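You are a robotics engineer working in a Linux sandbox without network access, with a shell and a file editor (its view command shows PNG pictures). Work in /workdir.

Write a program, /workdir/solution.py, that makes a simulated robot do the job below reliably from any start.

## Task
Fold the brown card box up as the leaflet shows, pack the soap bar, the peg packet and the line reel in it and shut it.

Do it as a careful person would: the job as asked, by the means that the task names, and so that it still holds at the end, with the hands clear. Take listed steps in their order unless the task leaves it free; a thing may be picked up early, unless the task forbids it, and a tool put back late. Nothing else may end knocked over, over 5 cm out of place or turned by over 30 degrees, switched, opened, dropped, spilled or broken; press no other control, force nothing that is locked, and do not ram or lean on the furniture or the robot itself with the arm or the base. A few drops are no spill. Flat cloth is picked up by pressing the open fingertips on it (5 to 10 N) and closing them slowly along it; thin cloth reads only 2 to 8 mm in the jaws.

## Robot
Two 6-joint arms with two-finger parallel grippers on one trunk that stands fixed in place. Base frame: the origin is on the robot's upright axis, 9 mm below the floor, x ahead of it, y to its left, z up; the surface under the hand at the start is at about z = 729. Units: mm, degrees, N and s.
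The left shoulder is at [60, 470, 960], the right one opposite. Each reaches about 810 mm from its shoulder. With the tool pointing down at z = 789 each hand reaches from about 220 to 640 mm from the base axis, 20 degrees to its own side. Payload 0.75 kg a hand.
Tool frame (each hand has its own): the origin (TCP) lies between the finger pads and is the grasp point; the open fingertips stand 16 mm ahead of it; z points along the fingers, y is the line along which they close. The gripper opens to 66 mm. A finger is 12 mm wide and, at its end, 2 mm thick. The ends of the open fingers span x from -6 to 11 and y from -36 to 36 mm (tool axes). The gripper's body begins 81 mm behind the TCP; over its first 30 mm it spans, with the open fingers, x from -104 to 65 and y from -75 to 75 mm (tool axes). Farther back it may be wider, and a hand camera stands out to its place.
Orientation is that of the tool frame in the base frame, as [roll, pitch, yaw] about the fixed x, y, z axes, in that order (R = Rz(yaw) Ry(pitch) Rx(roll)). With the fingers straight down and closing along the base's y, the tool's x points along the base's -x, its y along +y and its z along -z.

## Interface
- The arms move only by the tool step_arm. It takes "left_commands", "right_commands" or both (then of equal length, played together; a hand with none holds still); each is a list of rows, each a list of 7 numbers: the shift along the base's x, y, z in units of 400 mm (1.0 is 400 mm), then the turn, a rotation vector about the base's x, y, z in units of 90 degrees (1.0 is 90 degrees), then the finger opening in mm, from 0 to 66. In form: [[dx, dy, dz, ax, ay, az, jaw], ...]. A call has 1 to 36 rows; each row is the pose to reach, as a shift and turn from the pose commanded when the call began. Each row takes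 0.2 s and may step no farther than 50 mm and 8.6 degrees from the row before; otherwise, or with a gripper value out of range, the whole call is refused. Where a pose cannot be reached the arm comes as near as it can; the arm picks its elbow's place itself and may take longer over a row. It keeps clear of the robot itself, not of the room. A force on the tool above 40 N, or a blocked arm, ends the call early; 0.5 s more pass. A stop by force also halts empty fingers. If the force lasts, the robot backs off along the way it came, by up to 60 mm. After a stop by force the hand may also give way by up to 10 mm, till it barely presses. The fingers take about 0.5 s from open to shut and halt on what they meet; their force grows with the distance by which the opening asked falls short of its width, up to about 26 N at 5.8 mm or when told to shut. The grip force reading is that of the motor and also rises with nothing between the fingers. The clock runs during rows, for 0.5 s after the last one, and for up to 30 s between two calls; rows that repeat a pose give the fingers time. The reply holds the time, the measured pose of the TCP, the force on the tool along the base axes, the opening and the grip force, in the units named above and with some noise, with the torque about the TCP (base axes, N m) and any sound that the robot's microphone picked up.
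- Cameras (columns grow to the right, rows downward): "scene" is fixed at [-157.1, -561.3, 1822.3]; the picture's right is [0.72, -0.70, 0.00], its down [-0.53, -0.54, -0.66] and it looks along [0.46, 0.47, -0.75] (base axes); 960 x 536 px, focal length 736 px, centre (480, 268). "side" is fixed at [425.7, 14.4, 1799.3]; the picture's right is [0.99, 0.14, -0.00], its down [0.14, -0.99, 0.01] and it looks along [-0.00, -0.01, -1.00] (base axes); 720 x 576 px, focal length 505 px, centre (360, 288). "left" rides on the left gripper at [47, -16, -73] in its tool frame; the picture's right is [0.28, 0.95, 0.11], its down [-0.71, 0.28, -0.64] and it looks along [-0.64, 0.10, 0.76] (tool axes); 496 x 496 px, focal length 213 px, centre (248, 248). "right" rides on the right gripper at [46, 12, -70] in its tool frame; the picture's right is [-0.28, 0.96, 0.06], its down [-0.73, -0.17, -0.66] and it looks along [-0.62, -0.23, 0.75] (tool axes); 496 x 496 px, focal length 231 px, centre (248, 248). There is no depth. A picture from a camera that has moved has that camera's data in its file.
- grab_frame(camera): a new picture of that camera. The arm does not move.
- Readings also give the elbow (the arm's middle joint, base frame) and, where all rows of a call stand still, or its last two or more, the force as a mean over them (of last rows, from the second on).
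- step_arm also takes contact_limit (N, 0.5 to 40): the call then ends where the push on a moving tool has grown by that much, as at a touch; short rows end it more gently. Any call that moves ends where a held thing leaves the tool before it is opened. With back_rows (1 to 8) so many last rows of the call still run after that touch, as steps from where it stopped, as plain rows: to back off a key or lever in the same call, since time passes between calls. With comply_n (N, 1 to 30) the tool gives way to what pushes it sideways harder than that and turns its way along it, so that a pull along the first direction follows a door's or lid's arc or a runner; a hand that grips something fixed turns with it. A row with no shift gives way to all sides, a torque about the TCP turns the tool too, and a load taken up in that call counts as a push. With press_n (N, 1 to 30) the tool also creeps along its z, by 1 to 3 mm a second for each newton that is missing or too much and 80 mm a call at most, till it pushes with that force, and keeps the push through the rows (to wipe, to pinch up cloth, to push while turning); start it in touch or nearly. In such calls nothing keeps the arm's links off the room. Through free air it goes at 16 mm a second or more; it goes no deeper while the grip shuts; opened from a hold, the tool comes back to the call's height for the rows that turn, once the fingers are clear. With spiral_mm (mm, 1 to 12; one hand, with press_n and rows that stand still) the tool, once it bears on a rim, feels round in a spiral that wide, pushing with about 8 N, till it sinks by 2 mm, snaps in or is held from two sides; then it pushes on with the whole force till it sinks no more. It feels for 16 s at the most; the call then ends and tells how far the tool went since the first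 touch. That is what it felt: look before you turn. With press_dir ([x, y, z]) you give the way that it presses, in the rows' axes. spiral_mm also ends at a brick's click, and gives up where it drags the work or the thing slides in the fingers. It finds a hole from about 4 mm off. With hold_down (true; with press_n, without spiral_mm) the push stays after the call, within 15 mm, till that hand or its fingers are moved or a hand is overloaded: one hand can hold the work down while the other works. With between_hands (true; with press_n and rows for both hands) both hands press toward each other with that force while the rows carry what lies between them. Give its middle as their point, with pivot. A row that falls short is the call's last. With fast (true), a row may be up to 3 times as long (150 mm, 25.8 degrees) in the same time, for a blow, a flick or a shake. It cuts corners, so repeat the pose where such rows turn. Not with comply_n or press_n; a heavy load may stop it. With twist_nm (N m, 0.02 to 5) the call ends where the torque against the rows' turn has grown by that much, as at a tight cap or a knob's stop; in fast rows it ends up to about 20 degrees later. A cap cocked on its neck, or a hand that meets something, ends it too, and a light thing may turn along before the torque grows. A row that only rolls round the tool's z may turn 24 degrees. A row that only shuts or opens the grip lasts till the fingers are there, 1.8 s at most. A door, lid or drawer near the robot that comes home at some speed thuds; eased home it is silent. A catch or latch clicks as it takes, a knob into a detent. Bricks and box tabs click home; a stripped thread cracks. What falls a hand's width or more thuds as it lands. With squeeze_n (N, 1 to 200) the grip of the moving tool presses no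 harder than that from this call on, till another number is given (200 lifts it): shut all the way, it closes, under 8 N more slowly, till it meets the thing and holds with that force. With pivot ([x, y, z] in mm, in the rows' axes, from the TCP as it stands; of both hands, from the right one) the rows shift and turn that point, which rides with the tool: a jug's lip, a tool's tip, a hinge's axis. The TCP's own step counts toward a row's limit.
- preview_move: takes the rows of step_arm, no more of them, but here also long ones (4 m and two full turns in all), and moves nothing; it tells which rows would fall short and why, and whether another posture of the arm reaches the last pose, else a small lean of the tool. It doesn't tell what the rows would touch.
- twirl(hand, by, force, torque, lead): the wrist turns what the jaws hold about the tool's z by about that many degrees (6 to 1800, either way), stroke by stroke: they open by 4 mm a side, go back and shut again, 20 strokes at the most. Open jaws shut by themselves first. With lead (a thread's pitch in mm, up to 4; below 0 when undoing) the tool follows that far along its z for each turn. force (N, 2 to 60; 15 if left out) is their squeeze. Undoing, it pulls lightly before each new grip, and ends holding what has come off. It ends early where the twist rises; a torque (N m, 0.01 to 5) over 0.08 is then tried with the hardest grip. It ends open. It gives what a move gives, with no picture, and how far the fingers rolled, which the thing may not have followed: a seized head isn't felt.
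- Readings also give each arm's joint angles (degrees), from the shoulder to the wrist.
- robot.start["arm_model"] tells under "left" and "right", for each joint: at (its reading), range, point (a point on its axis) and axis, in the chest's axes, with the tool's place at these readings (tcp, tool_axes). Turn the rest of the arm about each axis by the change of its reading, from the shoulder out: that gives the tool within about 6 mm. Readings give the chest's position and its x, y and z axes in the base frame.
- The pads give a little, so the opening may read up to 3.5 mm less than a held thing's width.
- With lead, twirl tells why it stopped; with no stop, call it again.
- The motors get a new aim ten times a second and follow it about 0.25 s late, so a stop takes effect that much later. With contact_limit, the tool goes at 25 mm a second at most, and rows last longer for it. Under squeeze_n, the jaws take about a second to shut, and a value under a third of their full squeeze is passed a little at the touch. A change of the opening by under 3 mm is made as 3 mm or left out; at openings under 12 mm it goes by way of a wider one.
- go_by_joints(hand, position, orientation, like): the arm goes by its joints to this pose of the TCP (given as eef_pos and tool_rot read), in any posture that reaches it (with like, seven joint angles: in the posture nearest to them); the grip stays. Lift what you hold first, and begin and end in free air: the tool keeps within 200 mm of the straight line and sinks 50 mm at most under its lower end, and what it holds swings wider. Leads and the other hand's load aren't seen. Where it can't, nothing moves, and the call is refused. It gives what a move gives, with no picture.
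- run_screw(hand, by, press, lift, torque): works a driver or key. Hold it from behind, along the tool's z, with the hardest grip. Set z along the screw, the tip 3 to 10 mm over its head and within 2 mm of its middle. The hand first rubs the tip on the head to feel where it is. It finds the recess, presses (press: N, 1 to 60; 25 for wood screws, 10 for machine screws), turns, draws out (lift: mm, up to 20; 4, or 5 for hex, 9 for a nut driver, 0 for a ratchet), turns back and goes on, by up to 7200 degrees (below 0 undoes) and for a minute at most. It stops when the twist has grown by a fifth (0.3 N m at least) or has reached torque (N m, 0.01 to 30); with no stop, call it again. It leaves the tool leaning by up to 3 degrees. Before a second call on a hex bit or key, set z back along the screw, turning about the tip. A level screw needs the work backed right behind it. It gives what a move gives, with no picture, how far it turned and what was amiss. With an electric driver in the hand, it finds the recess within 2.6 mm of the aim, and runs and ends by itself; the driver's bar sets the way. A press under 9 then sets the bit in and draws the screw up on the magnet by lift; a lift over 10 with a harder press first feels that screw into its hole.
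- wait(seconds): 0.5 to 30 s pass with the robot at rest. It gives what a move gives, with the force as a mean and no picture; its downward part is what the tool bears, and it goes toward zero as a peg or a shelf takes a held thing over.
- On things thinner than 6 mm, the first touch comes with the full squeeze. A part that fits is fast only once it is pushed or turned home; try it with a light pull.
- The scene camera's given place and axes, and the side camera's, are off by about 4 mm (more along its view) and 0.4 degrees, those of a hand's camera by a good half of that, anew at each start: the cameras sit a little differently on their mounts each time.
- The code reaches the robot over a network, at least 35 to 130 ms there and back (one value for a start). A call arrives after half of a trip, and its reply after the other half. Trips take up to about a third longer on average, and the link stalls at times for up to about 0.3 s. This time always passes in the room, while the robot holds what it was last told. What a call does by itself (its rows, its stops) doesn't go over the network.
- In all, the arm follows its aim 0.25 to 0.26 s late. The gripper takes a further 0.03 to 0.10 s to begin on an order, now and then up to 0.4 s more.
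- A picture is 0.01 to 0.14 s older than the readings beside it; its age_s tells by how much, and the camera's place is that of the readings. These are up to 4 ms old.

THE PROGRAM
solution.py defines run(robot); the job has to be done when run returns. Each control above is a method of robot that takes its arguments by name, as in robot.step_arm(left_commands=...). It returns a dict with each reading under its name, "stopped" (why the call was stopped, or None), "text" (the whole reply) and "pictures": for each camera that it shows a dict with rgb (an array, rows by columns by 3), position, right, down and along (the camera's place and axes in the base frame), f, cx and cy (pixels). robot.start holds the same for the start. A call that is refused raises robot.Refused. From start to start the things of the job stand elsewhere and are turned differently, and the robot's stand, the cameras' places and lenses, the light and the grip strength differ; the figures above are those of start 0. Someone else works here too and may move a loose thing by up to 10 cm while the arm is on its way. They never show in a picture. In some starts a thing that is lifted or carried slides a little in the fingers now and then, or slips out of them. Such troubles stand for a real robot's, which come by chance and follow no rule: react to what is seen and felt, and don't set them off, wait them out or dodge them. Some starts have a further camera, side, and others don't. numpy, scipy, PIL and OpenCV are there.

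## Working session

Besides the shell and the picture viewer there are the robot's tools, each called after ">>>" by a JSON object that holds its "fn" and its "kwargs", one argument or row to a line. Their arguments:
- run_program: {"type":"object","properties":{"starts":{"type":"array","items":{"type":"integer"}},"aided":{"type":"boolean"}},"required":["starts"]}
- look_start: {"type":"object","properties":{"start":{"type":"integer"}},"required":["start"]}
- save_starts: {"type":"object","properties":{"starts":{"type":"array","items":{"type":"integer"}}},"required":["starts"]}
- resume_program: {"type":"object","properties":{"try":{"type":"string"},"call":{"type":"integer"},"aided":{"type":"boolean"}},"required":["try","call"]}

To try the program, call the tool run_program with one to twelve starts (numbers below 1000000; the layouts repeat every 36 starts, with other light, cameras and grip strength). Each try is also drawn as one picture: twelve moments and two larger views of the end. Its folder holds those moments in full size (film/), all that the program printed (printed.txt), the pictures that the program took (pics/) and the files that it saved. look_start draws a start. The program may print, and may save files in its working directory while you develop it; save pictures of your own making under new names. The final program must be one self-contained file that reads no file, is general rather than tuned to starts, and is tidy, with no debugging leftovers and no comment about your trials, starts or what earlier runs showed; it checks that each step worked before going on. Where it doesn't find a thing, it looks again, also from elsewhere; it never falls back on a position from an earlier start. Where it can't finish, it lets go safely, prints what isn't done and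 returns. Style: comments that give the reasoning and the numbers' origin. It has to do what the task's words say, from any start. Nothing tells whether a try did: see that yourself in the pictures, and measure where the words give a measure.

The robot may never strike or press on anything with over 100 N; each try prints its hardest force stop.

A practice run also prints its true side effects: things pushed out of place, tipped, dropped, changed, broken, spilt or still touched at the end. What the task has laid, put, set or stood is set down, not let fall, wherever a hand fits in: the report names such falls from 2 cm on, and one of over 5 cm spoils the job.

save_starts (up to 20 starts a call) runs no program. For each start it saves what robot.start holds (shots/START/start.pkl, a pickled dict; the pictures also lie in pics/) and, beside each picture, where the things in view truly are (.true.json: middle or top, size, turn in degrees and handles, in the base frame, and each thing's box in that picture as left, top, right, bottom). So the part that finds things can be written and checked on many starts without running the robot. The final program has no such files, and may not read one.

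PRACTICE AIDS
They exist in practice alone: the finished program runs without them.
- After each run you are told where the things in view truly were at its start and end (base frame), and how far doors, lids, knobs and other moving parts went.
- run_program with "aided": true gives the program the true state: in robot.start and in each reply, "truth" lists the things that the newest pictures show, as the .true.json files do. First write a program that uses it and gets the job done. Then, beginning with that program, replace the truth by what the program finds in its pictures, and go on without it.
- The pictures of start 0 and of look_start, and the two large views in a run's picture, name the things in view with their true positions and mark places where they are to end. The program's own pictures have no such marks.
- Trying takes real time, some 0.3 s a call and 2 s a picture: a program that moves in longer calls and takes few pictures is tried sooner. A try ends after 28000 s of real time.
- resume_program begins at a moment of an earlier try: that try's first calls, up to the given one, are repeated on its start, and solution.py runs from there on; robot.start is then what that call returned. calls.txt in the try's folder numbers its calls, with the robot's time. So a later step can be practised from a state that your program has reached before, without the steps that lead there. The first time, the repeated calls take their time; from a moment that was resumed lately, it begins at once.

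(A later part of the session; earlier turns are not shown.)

```bash
cd /workdir && cat lg.sh && for s in 4 12 35; do echo "=== $s"; sh lg.sh 103 $s '^[0-9F]' 200 | tail -42; done
```

```text
# lg.sh RUN START [pattern] [width]
sed -e 's/np.float[0-9]*//g; s/array//g; s/  */ /g; s/\[ /[/g; s/ \]/]/g; s/ sup 0\././; s/ [0-9.]*s$//; s/\/[0-9]* / /' runs/$1_start$2/log.txt | grep -E "${3:-.}" | cut -c1-${4:-150}
=== 4
49 t102 pose [329.5 303.7] -6.7 | err 0.6.66
53 t104 pose [329.5 303.7] -6.7 | err 0.6.65
61 t114 pose [395.9 288.] 1.6 | err 0.5.67
69 t124 pose [378.9 289.8] 7.0 | err 0.2.68
77 t135 pose [388.7 287.3] 8.8 | err 0.4.67
95 t168 s- [391.8 286.1] 8.6 s-=25 | err 1.7 s--4.64
112 t193 s- [390.2 286.] 8.3 s-=55 | err 1.6.68
125 t211 s- [410.3 288.8] 10.3 e-+=-1 s-=77 e--=-1 | err 1.1 e-++4 s--5.66
140 t239 s- [410.6 288.7] 10.3 e-+=-15 s-=88 e--=-15 | err 0.7 e-++3 s--17 e--+5.64 1.0s BAD
147 t255 pose [389.3 289.1] 11.7 | err 0.8.71
168 t294 s+ [388.8 289.] 12.2 s+=4 | err 0.7.68
187 t328 s+ [381.2 288.9] 12.8 s+=25 | err 0.8.67
202 t352 s+ [373.9 288.7] 12.6 s+=44 | err 1.5 e-++3 s+-3.68
216 t373 s+ [365.9 289.7] 12.0 e++=-0 e+-=-0 s+=74 | err 1.3 e+++3 s+-3.69
231 t402 s+ [364.8 289.8] 12.1 e++=-6 e+-=-6 s+=86 | err 0.5 s+-7.68
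246 t431 s+ [363. 290.1] 12.0 e++=-9 e+-=-9 s+=87 | err 0.5.70
261 t460 s+ [359.6 291.] 11.9 e++=-15 e+-=-15 s+=89 | err 0.7.70
267 t471 pose [400.6 321.5] 0.5 | err 1.0.69
278 t501 e++ [400.9 314.2] 3.1 e++=84 | err 0.3.72
289 t534 e-+ [401.9 311.9] 2.1 e-+=86 s-=89 | err 1.2.74
300 t566 e+- [409.5 323.] -4.2 e+-=82 | err 0.5 s--3.71
311 t599 e-- [409.7 323.] -3.2 s-=89 e--=86 | err 1.1 s--3.69
317 t612 pose [379.2 311.5] 0.2 | err 1.0.72
324 t628 pose [378.8 310.2] -0.0 | err 1.3.69
345 t666 top [376.1 315.7] -0.0 top=16 | err 1.0 top-3.66
361 t691 top [374.6 319.7] 0.0 top=28 | err 0.2.65
378 t716 top [373. 318.4] -0.0 top=46 | err 0.8 e-++3.65
393 t744 top [372.8 324.] -0.4 top=82 | err 0.7 e-++3.71
414 t783 front [371.6 331.4] -0.2 front=21 | err 0.8 e-++3 s--4 e+-+3.74
431 t813 front [369.8 333.3] -0.2 e-+=86 s-=88 top=76 front=51 | err 0.6 e-++4 s--4 top+3.74
438 t830 pose [301.7 125.5] 24.4 e-+=86 s-=88 s+=89 | err 0.3 e-++4 s--4 top+3.66
445 t839 front [301.7 125.4] 24.5 e-+=86 s-=88 top=76 front=53 | err 1.6 e-++4 top-64 front+4.49 3.7s BAD
449 t844 front [301.7 125.4] 24.5 top=76 front=53 | err 0.5 top-67 front+5.50 3.5s BAD
453 t850 front [301.7 125.3] 24.5 top=76 front=53 | err 0.8 top+3.66
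492 t907 pose [301. 134.4] 24.6 inner=9 front=51 | err 37.7 s--4 inner+85 e--+3 front+35.45 2.9s BAD
496 t911 pose [301. 134.4] 24.6 | err 1.6.69
=== 12
49 t108 pose [394.3 300.1] 1.2 | err 0.4.77
53 t110 pose [394.3 300.1] 1.2 | err 0.3.77
61 t121 pose [419.2 294.4] 5.5 | err 0.5.78
69 t131 pose [410. 298.5] 8.4 | err 0.3.78
89 t170 s- [411.3 297.9] 8.0 s-=26 | err 0.9.77
106 t196 s- [412.8 297.9] 7.9 s-=54 | err 0.6.76
121 t218 s- [425.2 298.1] 9.0 e-+=-1 s-=76 e--=-1 | err 0.6 e-++4.75
136 t248 s- [425.9 297.7] 8.9 e-+=-13 s-=88 e--=-13 | err 0.5.78
156 t285 s+ [424.5 297.6] 8.9 s+=6 | err 0.9.79
172 t311 s+ [410.1 296.8] 8.7 s+=27 | err 1.2.78
189 t338 s+ [396.1 297.1] 9.0 s+=43 | err 1.0.78
204 t361 s+ [385.3 296.8] 8.7 e+-=0 s+=71 e++=1 | err 0.8.77
219 t389 s+ [379.7 297.4] 8.5 e+-=-1 s+=83 e++=-1 | err 0.3.78
234 t418 s+ [370.8 297.] 8.4 e+-=0 s+=85 e++=0 | err 0.5.79
249 t448 s+ [364.8 297.8] 8.1 e+-=-8 s+=86 e++=-8 | err 0.9.78
255 t459 pose [403.3 319.9] 0.3 | err 0.6.79
266 t488 e++ [405.3 316.7] 2.2 e++=85 | err 0.8.84
277 t521 e-+ [407. 312.8] 0.5 e-+=86 | err 0.5.82
288 t554 e+- [413.1 320.3] -4.9 e+-=83 | err 0.5.80
294 t567 pose [401.6 319.9] -0.1 | err 0.7.76
305 t597 e-- [402.4 322.1] 1.0 e--=86 | err 0.6.78
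311 t610 pose [378.6 308.5] -0.2 | err 0.9.75
318 t626 pose [380. 310.4] 0.1 | err 0.6.75
337 t662 top [377.3 317.4] -0.4 top=4 | err 0.6.77
355 t696 top [376. 324.6] -0.8 top=17 | err 0.4.77
372 t722 top [374.8 331.] -1.0 top=28 | err 1.1.74
389 t749 top [375.7 344.1] -1.0 top=48 | err 0.9.74
404 t777 top [374.5 350.4] -1.3 top=78 | err 0.3.79
423 t815 front [373.4 358.5] -1.6 front=22 | err 0.6.78
440 t845 front [372.2 367.7] -2.3 top=74 front=49 | err 1.0 top+3.79
446 t861 pose [330.8 157.7] 9.6 s+=87 | err 0.7.79
453 t872 front [331.2 157.3] 9.7 top=74 front=48 | err 1.5.74
492 t931 pose [330.1 161.2] 9.4 inner=8 top=79 front=49 | err 1.3 inner+89 top+8 e---3 front+39.59 0.1s BAD
=== 35
48 t98 pose [363.4 208.9] 12.6 | err 1.0.70
56 t107 pose [383.9 224.7] 12.7 | err 1.1.71
76 t144 s- [386.8 222.7] 12.3 s-=0 | err 1.0.71
93 t177 s- [388. 223.] 11.7 s-=0 | err 1.1.71
114 t214 s- [390.8 222.8] 11.7 s-=25 | err 0.9 s--3.70
130 t240 s- [394.4 221.8] 11.3 s-=53 | err 1.1.73
145 t263 s- [398.7 221.9] 11.3 e-+=-0 e--=-0 s-=77 | err 0.6 s--3.72
160 t292 s- [400.8 221.] 11.4 e-+=-12 e--=-12 s-=87 | err 1.0.72
181 t331 s+ [394.2 220.3] 12.5 s+=3 | err 1.3.69
199 t366 s+ [384.1 219.8] 12.6 s+=21 | err 1.2 s+-4.70
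216 t394 s+ [372.7 221.] 12.1 s+=41 | err 0.9.67
231 t418 s+ [363.1 221.5] 11.5 e++=1 s+=72 e+-=0 | err 1.0 s+-3 e+--5.70
243 t444 s+ [352. 222.3] 10.4 e++=-0 s+=83 e+-=-0 | err 1.1.73
258 t475 s+ [348.3 223.3] 10.1 e++=-8 s+=87 e+-=-8 | err 1.3.74
273 t505 s+ [343.1 224.3] 10.1 e++=-13 s+=88 e+-=-13 | err 1.4.73
279 t518 pose [401.2 319.3] 0.1 | err 1.0.74
290 t548 e++ [403.1 314.9] 1.9 e++=85 | err 1.7.80
301 t581 e-+ [401. 313.6] 0.6 e-+=86 | err 1.3.76
312 t615 e+- [402.7 317.] -1.7 e+-=84 | err 0.8.70
323 t649 e-- [403.5 319.6] -0.3 e--=86 | err 0.8.72
329 t663 pose [379.1 309.6] 0.1 | err 0.6.73
336 t679 pose [382.4 308.9] 0.4 | err 1.0.71
357 t719 top [381.9 318.9] 0.4 top=6 | err 0.8 top-3.68
376 t755 top [379.9 325.7] 0.6 top=19 | err 0.9.66
393 t783 top [377.6 331.6] 0.3 top=33 | err 0.9.70
410 t811 top [376.7 344.9] -0.3 top=54 | err 0.8.73
423 t838 top [375.9 349.7] -0.2 top=80 | err 0.8.74
443 t877 front [375.6 360.5] -0.4 front=23 | err 1.3.70
460 t908 front [375.7 374.6] -0.6 front=35 | err 1.1 e---3.71
477 t938 front [375.9 387.4] -1.3 top=73 front=52 | err 1.5 top+3 e---3.72
484 t958 pose [326.4 56.] 10.0 s+=88 top=73 e+-=86 | err 1.0 e+--3 e---3.73
491 t967 front [326.4 56.] 10.0 top=73 front=51 e+-=86 | err 1.5 e-++3 e+--3 e---3.80
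530 t1027 pose [328.3 61.4] 10.0 inner=16 top=81 front=52 e--=86 s-=88 | err 0.7 inner+79 top+3 front+39 e---3.56 3.2s BAD
```

```bash
cd /workdir && cat src/f_job.py
```

```text
# ---------------------------------------------------------------- the job

TILTS = (0, -10, 10, -18, 18, -25, 25)
WORK = (410, 335)
DOWN = np.diag([-1.0, 1, -1])


class Folder:
    def __init__(self, robot):
        self.robot = robot
        self.hands = Hands(robot)
        self.eyes = Eyes(robot, self.hands.arms)
        self.arm = self.hands.left
        self.box, self.angles = None, {}

    def upright(self, point, roll=0):
        """The hand pointing down at a point, rolled from the arm's own heading."""
        return pose(point, turn(Z, heading(point - self.arm.shoulder) + roll) @ DOWN)

    def park(self, arm):
        self.arm = arm
        self.hands.travel(arm.hand, (self.upright(arm.shoulder + [270, 0, 0]), 66), 940)
        self.arm = self.hands.left

    def vantage(self, roll, rng):
        """A leaning pose of the hand, with about this roll, from which its camera sees much of the blank."""
        rim = self.rim()
        for _ in range(600):
            at = apply(self.box, rng.uniform([-200, -330, 60], [150, 200, 150]))
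            lean = turn(Y, rng.uniform(-40, 35)) @ turn(X, rng.uniform(-35, 35))
            goal = pose(at, turn(Z, heading(at - self.arm.shoulder)) @ lean @ turn(Z, roll) @ DOWN)
            hull = apply(goal, HULL)
            if self.eyes.shows(self.arm.hand, goal, rim).sum() > 140 and 210 < hull[:, 0].min() and hull[:, 0].max() < 545 and self.arm.strain([(goal, 66)], self.box[2, 3] + 40) < 3:
                return goal, 66

    def survey(self):
        """Find the blank, and learn the errors of both arms and all cameras from pictures of it."""
        eyes, rng = self.eyes, np.random.default_rng(0)
        views = list(eyes.first.values())
        self.box, clear = search(views, 721, {})
        for arm, other, rolls in ((self.hands.right, self.hands.left, np.linspace(-130, 130, 8)), (self.hands.left, self.hands.right, np.linspace(130, -130, 10))):
            self.park(other)
            self.arm = arm
            views += [eyes.view(camera) for camera in eyes.fixed]
            for roll in rolls:
                self.box, trust = eyes.calibrate(views, self.box)
                goal = self.vantage(roll, rng)
                if goal:
                    self.hands.travel(arm.hand, goal, self.box[2, 3] + 140)
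                    views.append(eyes.view(arm.hand))
        self.box, trust = eyes.calibrate(views, self.box, True)
        for view in views:
            view.place = eyes.place(view)
        self.room, self.inland = chart(views, self.box)
        self.dump("survey", views)
        self.note(round(clear, 1), len(views), np.sort(trust)[:4], np.sort([v.support for v in views])[:3], self.hands.left.error, self.hands.right.error)

    def overlook(self, name):
        """Hold the open hand over a crease, a little outside it, so that the camera sees the flap move sideways."""
        parent, point, axis, _ = CUT[name]
        at = apply(self.box @ frames(self.angles)[parent], [*point, 0] + 60 * (name != "base") * np.cross(Z, axis))
        at = np.array([np.clip(at[0], 250, 520), at[1], self.box[2, 3] + 150])
        out = (at - self.arm.shoulder) * [1, 1, 0]
        beyond = max(0, np.linalg.norm(out) - 530)
        roll = 0 if beyond > 20 else wrap(heading(self.arm.true()[:3, 1]) - 90 - heading(out))
        self.hands.travel(self.arm.hand, (self.upright(at - beyond * unit(out), np.clip(roll, -160, 160)), 66), 0)

    def look(self, *worked):
        for _ in range(3):
            self.overlook(worked[0] if worked else "base")
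            before = self.box
            self.see([self.eyes.view(camera) for camera in [self.arm.hand] + self.eyes.fixed], worked)
            if self.support > 0.5 and self.amiss(before) < 45:
                return
        raise Failed("the box is not to be seen")

    def see(self, views, worked):
        found = [track(views, self.box, self.angles, worked)]
        if found[0][2] < 0.58:
            box = search(views, self.box[2, 3], self.angles, branch(worked))[0]
            found.append(track(views, box, self.angles, worked))
        self.box, self.angles, self.support = max(found, key=lambda state: state[2])

    def angle(self, name):
        return self.angles.get(name, 0)

    def raised(self, name):
        return self.angle(name) + (0.88 * self.angle("inner") if name == "top" else 0)

    def move(self, goals, pace=10, touching=False, rest=1, **options):
        options.setdefault('squeeze_n', 200)
        return self.hands.move(pace, () if touching else HANDS, rest, options, **{self.arm.hand: goals})

    def rim(self):
        t = panel_poses(self.box, self.angles)[EDGE_PANEL]
        return np.einsum("nij,nj->ni", t[:, :3, :3], EDGE_PLACE) + t[:, :3, 3]

    def travel(self, goal):
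        shift, spin = gap(self.arm.true(), goal[0])
        near = np.linalg.norm(shift[:2]) < 25 and np.linalg.norm(spin) < 0.6
        return self.hands.travel(self.arm.hand, goal, 0 if near else self.rim()[:, 2].max() + 45)

    def strain(self, goals):
        rim = self.rim()
        p = np.concatenate([apply(inverse(goal), rim) for goal, _ in goals])[:, None]
        room = np.maximum(BLOCKS[..., 0] - p, p - BLOCKS[..., 1]).max(2).min()
        if self.arm.hand == "left":
            hull = np.concatenate([apply(goal, HULL) for goal, _ in goals])
            foot = hull - (hull[:, 2:] - self.box[2, 3]) * 0.3 * X
            room = min(room, self.room[cells(foot[foot[:, 1] > 150])].min(initial=50) / 3)
        return self.arm.strain(goals, self.box[2, 3]) + 3 * max(0, 5 - room)

    def tips(self, c):
        """Inner and outer fingertip in the plane across a crease: (outward, up)."""
        return apply(inverse(c.frame) @ self.arm.true(), [[c.corner, s * c.flip * self.arm.opening / 2, 16] for s in (-1, 1)])[:, 1:]

    def crease(self, name, path, along=0.0, tilts=TILTS):
        """The way to hold the hand at a crease that makes path(crease) easiest for the arm."""
        best = None
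        for tilt in tilts:
            for flip in (1, -1):
                c = Crease(self.box, self.angles, name, along, tilt, flip)
                goals = path(c)
                cost = self.strain(goals) + abs(tilt) / 5 + abs(self.arm.posture(goals[0][0])[0] - self.arm.q).max() / 200
                if best is None or cost < best[0]:
                    best = cost, c, tilt, flip
        if best[0] < 12 or tilts is TILTS:
            self.note("crease", name, round(best[0], 1), best[2:])
        best[1].cost = best[0]
        return best[1]

    def amiss(self, target, box=None):
        """How far the blank's ends lie from where they should."""
        ends = [[0, -150, 0], [0, 250, 0]]
        return np.linalg.norm(apply(target, ends) - apply(self.box if box is None else box, ends), axis=1).max()

    def drag(self, target, within=16):
        """Slide the blank under a fingertip; it trails like a sledge, so the place of the finger steers it."""
        def outcome(point):
            step, yaw = (apply(target, point) - apply(self.box, point)) / 10, heading(self.box[:3, 0])
            for _ in range(10):
                lever = turn(Z, yaw) @ (point - [0, 55, 0])
                yaw += np.degrees(np.cross(lever, step)[2] / (lever @ lever + 150 ** 2))
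            return pose(apply(target, point), turn(Z, yaw)) @ pose(-point)

        def stroke(point):
            down = self.upright(apply(self.box, point))
            return [(down, 0), (outcome(point) @ inverse(self.box) @ down, 0)]

        for _ in range(6):
            if self.amiss(target) < within:
                return
            points = [np.array([u, v, 17.0]) for u in (-60, 0, 60) for v in (-60, 0, 55, 115, 190, 270)]
            down, there = stroke(min(points, key=lambda p: self.amiss(target, outcome(p)) + 5 * self.arm.strain(stroke(p), self.box[2, 3])))
            self.travel(lifted(down, 8))
            self.move(down, 4, True)
            self.arm.push = -6 * Z
            self.move([down, there], 15, True)
            self.arm.push = 0 * Z
            self.move(lifted(there, 30), 15)
            self.box = there[0] @ inverse(down[0]) @ self.box
            self.look()

    def settle(self, goal, within=0.8):
        """Repeat a move in free air until the friction's leftover is small."""
        for _ in range(3):
            if np.linalg.norm(apply(self.arm.true(), TIP) - apply(goal[0], TIP)) < within:
                break
            self.move(goal)

    def pin(self, down, aside=0 * Z, force=17):
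        self.travel((pose(aside + 5 * Z) @ down[0], down[1]))
        self.settle(lifted(down, 4))
        self.move(down, 4, True, 0)
        self.arm.push = -force * Z
        self.move([down, down], 4, True, 0)

    def slope(self, c):
        inner, outer = self.tips(c)
        return heading(outer - inner)

    def bite(self, c, inset, span):
        """Take the edge of a flat flap, with the outer fingertip right on the table; tell the hand's lean."""
        card = self.tips(c)[0, 1]
        self.move([c.pinned(inset, -1.5, span)] * 2 + [c.pinned(inset, -5, span, up=2)], 20, True, 0)
        level = np.degrees((self.tips(c)[1, 1] - card) / span)
        lean = level + 0.5
        self.move([c.pinned(inset, lean, span)] * 2, 20, True, 0)
        self.move([c.pinned(inset, lean, span, span - 10)] * 2, 20, True, 0, squeeze_n=8)
        held = self.arm.opening
        for _ in range(6):
            self.note(*np.round([level, lean, self.slope(c), self.arm.opening], 1))
            if self.slope(c) < level + 0.08 or self.arm.opening < held - 1.5:
                break
            lean -= np.clip(self.slope(c) - level, 0.2, 0.6)
            self.move([c.pinned(inset, lean, span, span - 10)], 20, True, 0, squeeze_n=8)
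        return lean

    def peel(self, name, width, along=0.0, hold=5):
        """Lift a flap by its edge."""
        begin = max(0, self.raised(name))
        flat = begin < 5
        edge = polar(width, begin, CARD / 2)
        inset = min(8 if flat else 15, 63.5 - edge[0])
        for top in (48, 42, 36, 28, 20):
            c = self.crease(name, lambda c: [c.pinned(inset, lean, inset + edge[0] - 8) for lean in np.linspace(0, top, 7)], along, (0,) if flat else TILTS)
            if c.cost < 12:
                break
        self.pin(c.pinned(inset, -1.5, min(66, inset + edge[0] + 5 + begin / 4)), 9 * (name == "front") * c.frame[:3, 1])
        span = inset + edge[0] - 1.5
        if flat:
            lean = self.bite(c, inset, span)
        else:
            lean = -2
            self.move([c.pinned(inset, lean, span + 1)], 20, True, 0)
            self.move([c.pinned(inset, lean, span, span - 10)] * 3, 20, True, 0, squeeze_n=8)
        self.feel(c)
        left, high = self.arm.opening + 1 - edge[0], 0 if flat else edge[1] + 1
        course = []
        for rise in np.r_[np.arange(1.5, 24, 1.5), np.arange(24, 90, 4)] if flat else np.arange(3, 90, 4):
            line = polar(width, begin * (not flat) + rise, CARD / 2) + [left, -CARD / 2]
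            span = np.sqrt(line @ line - high ** 2)
            lean = heading(line) - heading([span, high])
            if lean < top and (left > 0.5 or not course):
                course.append((lean, span - 1))
        self.move([c.pinned(inset, *step, course[-1][1] - 8) for step in course], 20, True, 0, squeeze_n=9)
        self.robot.wait(seconds=hold)
        self.feel(c, name)
        back = course[:-8:-1] if self.arm.grip > 2 else course[-1:]
        self.move([c.pinned(inset, *step) for step in back], 20, True, 0, squeeze_n=9)
        self.arm.push = 0 * Z
        lean, span = back[-1]
        self.move([c.pinned(inset, lean, span, up=7)] * 3 + [c.pinned(inset, lean, 66, up=9)] * 2 + [c.pinned(inset, lean / 2, 66, up=25)], 15, squeeze_n=9)
        self.look(name)

    def lift(self, name, width, along=0.0):
        for _ in range(7):
            if self.raised(name) > 38:
                return
            self.peel(name, width, along)
        raise Failed("not raised")

    def fold(self, name, width, most, enough, along=0.0, hold=8):
        self.lift(name, width, along)
        for _ in range(4):
            if self.raised(name) > enough:
                return
            self.lay(name, width, most, along, hold)

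    def lay(self, name, width, most, along=0.0, hold=0):
        """Pin behind a half raised flap; shut and roll the jaws so that the outer finger lays it over."""
        begin = self.raised(name)
        edge = polar(width, begin, CARD / 2)
        inset = min(60 - max(edge[0], 2), 52)

        def course(top):
            steep = min(most, 90 + top)
            for angle in np.linspace(begin, most, 16):
                lean = top * np.clip((angle - 65) / (steep - 70), 0, 1)
                if angle <= steep:
                    yield angle, lean, (polar(width, angle, CARD / 2) + [inset, -CARD / 2]) @ polar(1, lean)
                else:
                    line = polar(polar(inset, top)[1] * (1.03 - (angle - steep) / 250), angle, CARD / 2) + [inset, -CARD / 2]
                    yield angle, heading(line), np.linalg.norm(line)

        top = min(45, width + 45 - inset)
        while True:
            c = self.crease(name, lambda c: [c.pinned(inset, lean, o) for _, lean, o in list(course(top))[::2]], along)
            if c.cost < 12 or top < 20:
                break
            top -= 6
        steps = list(course(top))
        self.note(np.round([inset, top, *steps[-1]]))
        self.pin(c.pinned(inset, 0, min(66, steps[0][2] + 10)))
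        self.move([c.pinned(inset, lean, o) for _, lean, o in steps], 20, True, 1, squeeze_n=22)
        if hold:
            self.robot.wait(seconds=hold)
        self.feel(c, name)
        back = [step for step in steps[::-2] if step[0] > 0.5 * most]
        self.arm.push = -12 * Z
        self.move([c.pinned(inset, lean, o) for _, lean, o in back] + [c.pinned(inset, back[-1][1], 66)], 20, True, 0)
        self.arm.push = 0 * Z
        self.move([c.hand([-inset, 8], back[-1][1], 66, -1), c.hand([-min(inset, 28), 25], 0, 66, -1)], 15)
        self.look(*[n for n in branch([name]) if n == name or n[0] == "ear"])

    def ear(self, s, e, top=146, tip=5):
        name = ("ear", s, e)
        stands = self.angles["side", s]
        corner = apply(self.box, [s * HALF_U, e * EAR_V, 0])

        def held(way, side, angle, jaw=0, out=0, load=0):
            flip, tilt = way
            r = turn(Z, s * e * tilt) @ np.array([np.cross(flip * Z, -s * X), flip * Z, -s * X]).T
            tipped = about(corner, self.box[:3, 0], e * tip * np.interp(load, [0, 12, 130], [0, 0.6, 1]))
            at = [s * (146 - 22 + out), e * (EAR_V + 30 - tilt / 6), 0]
            return tipped @ self.box @ frames({("side", s): side, name: angle})[name] @ pose(at - r @ TIP, r), jaw

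        def above(way, angle, jaw):
            return lifted((pose(held(way, stands, angle, jaw, 22)[0][:3, 3], held(way, 86, angle, jaw)[0][:3, :3]), jaw), 16)

        now, side = self.angles.get(name, 0), 82
        cost = lambda way: self.strain([above(way, now, 40)] + [held(way, side, a) for a in np.linspace(now, top, 8)]) + abs(way[1]) / 10
        way = min([(flip, tilt) for flip in (1, -1) for tilt in (0, 15, 30)], key=cost)
        self.note(name, way, cost(way))
        self.travel(above(way, now, 40))
        self.move([held(way, stands, now, 40)], 10)
        self.move([held(way, stands, now)] * 3 + [held(way, side, a, load=a - now) for a in np.linspace(now, top, 22)], 20, True)
        self.robot.wait(seconds=6)
        self.feel(None, name)
        rest = 0.6 * top + 2
        self.move([held(way, side, a, load=4 * (a - rest - 8)) for a in np.linspace(top, rest, 10)] + [held(way, 97, rest)] * 2 + [held(way, 97, rest, 20)] * 2 + [lifted(above(way, rest, 20), 12)], 20)
        self.look(name)

    def lack(self, box, rim, keep, foot):
        """By how much the box at a pose would come too near the other things, or miss the table under a point."""
        return max(0, keep - self.room[cells(apply(box, rim))].min()) + max(0, 15 - self.inland[cells(apply(box, [*foot, 0]))])

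    def spot(self, x, y, yaw=0, keep=30, foot=(0, 0)):
        """The clear pose nearest to this one."""
        rim = apply(inverse(self.box), self.rim()[::3])

        def placed(option):
            return pose([x + option[0], y + option[1], self.box[2, 3]], turn(Z, yaw + option[2]))

        best = min(np.mgrid[-10:41:10, -40:161:10, -9:16:3].reshape(3, -1).T, key=lambda option: abs(option) @ [1 / 5, 1 / 12, 1 / 2] + self.lack(placed(option), rim, keep, foot))
        self.note("spot", best + [x, y, yaw], round(self.lack(placed(best), rim, keep, foot), 1))
        return placed(best)

    def beside_tray(self, most=35):
        """The clear pose that brings the front wall nearest to the right arm."""
        rim = apply(inverse(self.box), self.rim())
        rim = rim[rim[:, 2] < 16]

        def cost(box):
            reach = np.linalg.norm((apply(box, [-40, -HALF_V, 0]) - self.hands.right.shoulder)[:2])
            return max(reach, 500) + 8 * self.lack(box, rim, 8, (-45, 90)) + abs(heading(box[:3, 0]) - 10) / 3 + abs(box[0, 3] - 330) / 5 - box[1, 3] / 20

        best = min((pose([x, y, self.box[2, 3]], turn(Z, yaw)) for x in range(300, 361, 15) for y in range(20, 260, 6) for yaw in range(-10, most + 1, 5)), key=cost)
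        self.note("beside", best[:2, 3], round(heading(best[:3, 0])), round(cost(best)))
        return best

    def sides(self):
        for s in (-1, 1):
            name = ("side", s)
            place = self.spot(390, 230, 12, foot=(-152, 0))
            if s < 0:
                self.drag(place, 20)
            elif self.amiss(place) > 20:
                self.shift(place, [("side", -1)])
            self.lift(name, WALL)
            for most in (135, 154, 158, 162):
                if self.angle(name) < 86.5:
                    self.lay(name, WALL, most, hold=3 if most < 140 else 8)

    def ears(self):
        place = self.spot(400, 320, keep=45)
        for e in (1, -1):
            for s in (1, -1):
                for _ in range(3):
                    if self.angle(("ear", s, e)) < 76:
                        if self.amiss(place) > 30:
                            self.shift(place)
                        self.ear(s, e)
        for s in (-1, 1):
            self.shift(self.spot(380, 310), [("side", s)], 3)

    def front(self):
        self.fold("top", 56.5, 146, 79)
        for _ in range(6):
            if self.angle("front") < 45:
                self.peel("front", 52.5, hold=8)
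        if self.angle("front") < 35:
            raise Failed("the front wall does not rise")
        self.shift(self.beside_tray())
        self.tuck()

    def hold_down(self, point):
        """Press the shut left hand on the card."""
        at = apply(self.box, [*point, 17])
        down = (pose(at, turn(Z, heading(at - self.arm.shoulder)) @ np.diag([-1.0, 1, -1])), 0)
        self.travel(lifted(down, 8))
        self.move(down, 4, True)
        self.arm.push = -8 * Z
        self.move([down, down], 4, True)
        return down

    def tuck(self):
        """Push the front wall upright, roll its inner half over the ears and squeeze the two together."""
        down = self.hold_down((20, 105))
        self.arm = self.hands.right
        self.look("front", "top")
        front = self.angle("front")

        def push(c, wall, away=0):
            return c.hand(polar(36, wall, CARD / 2) + [away, 0], -40, 66, 1)

        def roll(c):
            goals = []
            for slope, r, lean in ((165, 36, -32), (180, 38, -22), (195, 40, -14), (210, 42, -7), (225, 42, -2), (238, 43, 2), (247, 43, 4)):
                inner = polar(r, slope, CARD / 2) + [-6.8, 50.5]
                goals.append(c.hand(inner, lean, (0.5 - inner[0]) / np.cos(np.radians(lean)), -1))
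            return goals

        def astride(jaw, up=10):
            return c.hand([-4, up], 2, 0, 0, jaw)

        c = min((self.crease("front", lambda c: [push(c, front), push(c, 92)] + roll(c)[::2], along) for along in (0, -25, -50)), key=lambda c: max(c.cost, 5))
        self.travel(lifted(push(c, front, 30), 35))
        self.move([push(c, front, 6)])
        self.move([push(c, wall) for wall in np.linspace(front, 92, 8)], 20, True)
        self.feel(c, "front")
        for k in (0, 3, 5):
            self.move(roll(c)[k:{0: 3, 3: 5, 5: 7}[k]], 3, True)
            self.feel(c, "front")
        self.hands.left.push = 0 * Z
        self.hands.move(left=[lifted(down, 30), pose([0, 150, 150]) @ down[0]])
        self.move([(roll(c)[-1][0], 0)] * 5, 5, True)
        self.feel(c, "front")
        clicks = 0
        for _ in range(3):
            self.move([astride(20)] * 3, 5, True)
            for squeeze, rows in ((200, 8), (6, 8), (3, 14)):
                self.move([astride(0)] * rows, 5, True, squeeze_n=squeeze)
                clicks += self.hands.heard.count("click")
                self.feel(c, "front")
            if clicks > 1:
                break
        self.move([astride(66)] * 3 + [astride(66, 70)])
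        self.angles.update(front=90, top=85, inner=95)
        if clicks:
            self.move([astride(0, 70)] * 2 + [astride(0, 60)])
            self.move([astride(0, 53)], 3, True)
            self.arm.push = -8 * Z
            self.move([astride(0, 52)] * 4, 5, True)
            self.feel(c, "front")
            self.arm.push = 0 * Z
        self.look()
        self.park(self.arm)

    def shift(self, target, walls=(("side", -1), ("side", 1)), nudge=0):
        """Take the blank by a wall and slide it to a pose."""
        def held(c, a, f=0, jaw=0, r=25):
            t, jaw = c.hand(polar(r, a), a - 90, 0, 0, jaw)
            return blend(self.box, target, f) @ inverse(self.box) @ t, jaw

        def cost(way):
            c = Crease(self.box, self.angles, *way)
            return max(self.strain([held(c, 90)]), self.arm.strain([held(c, 90, f) for f in (0, 0.5, 1)] + [held(c, 90, 1, r=70)], self.box[2, 3])) + abs(way[1]) / 20 + abs(way[2]) / 10

        way = min([(wall, along, tilt, flip) for wall in walls for along in (0, -45) for tilt in (0, -20, 20) for flip in (1, -1)], key=cost)
        self.note(way, cost(way))
        c, stands = Crease(self.box, self.angles, *way), self.angle(way[0])
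        self.travel(held(c, stands, 0, 40, 60))
        self.move([held(c, stands, 0, 40)] + [held(c, stands, f) for f in (0, 0, 0, 0.25, 0.5, 0.75, 1)] + [held(c, 90 + nudge, 1)] * 3
                  + [held(c, 90, 1, 30)] * 2 + [held(c, 90, 1, 30, 70)], 12)
        self.box = target
        self.look()

    def back_wall(self):
        """Tip the whole box over its back crease while the table holds the lid; then slide it to a pose."""
        hinge = apply(self.box, [0, HALF_V, 0])

        def held(way, tipped, jaw=0, back=0):
            s, flip, tilt = way
            c = Crease(self.box, self.angles, ("side", s), 10, tilt, flip)
            t = c.hand([0, 25], 0, 0)[0] @ pose(-back * Z)
            return pose(min(tipped / 5, 3) * Z) @ about(hinge, self.box[:3, 0], -tipped) @ t, jaw

        way = min([(s, flip, s * tilt) for s in (-1, 1) for flip in (1, -1) for tilt in (25, 35, 45)],
                  key=lambda way: self.arm.strain([held(way, a) for a in range(0, 91, 15)], self.box[2, 3]))
        self.note(way, self.arm.strain([held(way, a) for a in range(0, 91, 15)], self.box[2, 3]), held(way, 0)[0][:3, 2])
        self.travel(held(way, 0, 40, 50))
        self.move([held(way, 0, 40)] + [held(way, 0)] * 3 + [held(way, a) for a in np.linspace(0, 93, 20)], 20, True)
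        self.robot.wait(seconds=8)
        self.look("tipped", keep=True)
        self.move([held(way, a) for a in np.linspace(90, 0, 14)] + [held(way, 0, 30)] * 2 + [held(way, 0, 30, 60)], 15)
        self.look("back")

    def shut(self):
        """The left hand pushes the lid over; the right one first stops the box from sliding, then tucks the flap in."""
        left, right = self.hands.left, self.hands.right
        self.arm = right
        stop = lambda c, away=0: c.hand([3 + away, 30 + away], -45, 0)
        horn = lambda c, out, up=60, lean=-25: c.hand([out, up], lean, 0)
        front = self.crease("front", lambda c: [stop(c), horn(c, -18)])
        self.travel(stop(front, 15))
        self.move(stop(front))
        self.arm = left
        begin = self.angle("back")

        def at(c, back, lid=0, along=150, away=0):
            if back + lid < 68:
                return c.hand(polar(220, back, CARD / 2) - polar(18, 68, -2) + [away, 0], -45, 0)
            return c.hand(polar(WALL, back) + polar(along, back + lid, CARD / 2 + 2) + [away, 0], -45 + lid / 4, 0)

        course = [(a,) for a in np.linspace(begin - 8, 80, 8)] + [(90, 5, 130), (92, 20, 100), (92, 38, 80), (91, 54, 66), (90, 66, 60)]
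        c = self.crease("back", lambda c: [at(c, begin - 10, away=40)] + [at(c, *k) for k in course[8::2]])
        self.travel(at(c, begin - 10, away=40))
        self.move([at(c, *k) for k in course], 15, True)
        self.look("over", keep=True)
        self.arm = right
        self.move([horn(front, 25, 45, -35), horn(front, 20)])
        right.push = 2 * self.box[:3, 1]
        left.push = -3 * Z
        for out in (5, -5, -12, -18):
            self.hands.move(6, (), left=at(c, 90, 66, 60), right=horn(front, out))
            self.feel(front)
            self.look("horn", keep=True)
        for lid, lean in ((72, -32), (77, -40), (83, -45)):
            self.hands.move(6, (), left=at(c, 90, lid, 60), right=horn(front, -18, 56, lean))
            self.feel(front)
            self.look("horn", keep=True)
        right.push = 0 * Z
        self.move([horn(front, 10, 70, -45), horn(front, 90, 130, -30)], 20)
        self.arm = left
        self.look("horn", keep=True)
        self.move(at(c, 90, 91, 60), 5, True)
        self.robot.wait(seconds=10)
        self.look("pressed", keep=True)
        left.push = 0 * Z
        self.move(lifted(at(c, 90, 91, 60), 150))
        self.look("free")
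        self.robot.wait(seconds=30)
        self.look("free")
```

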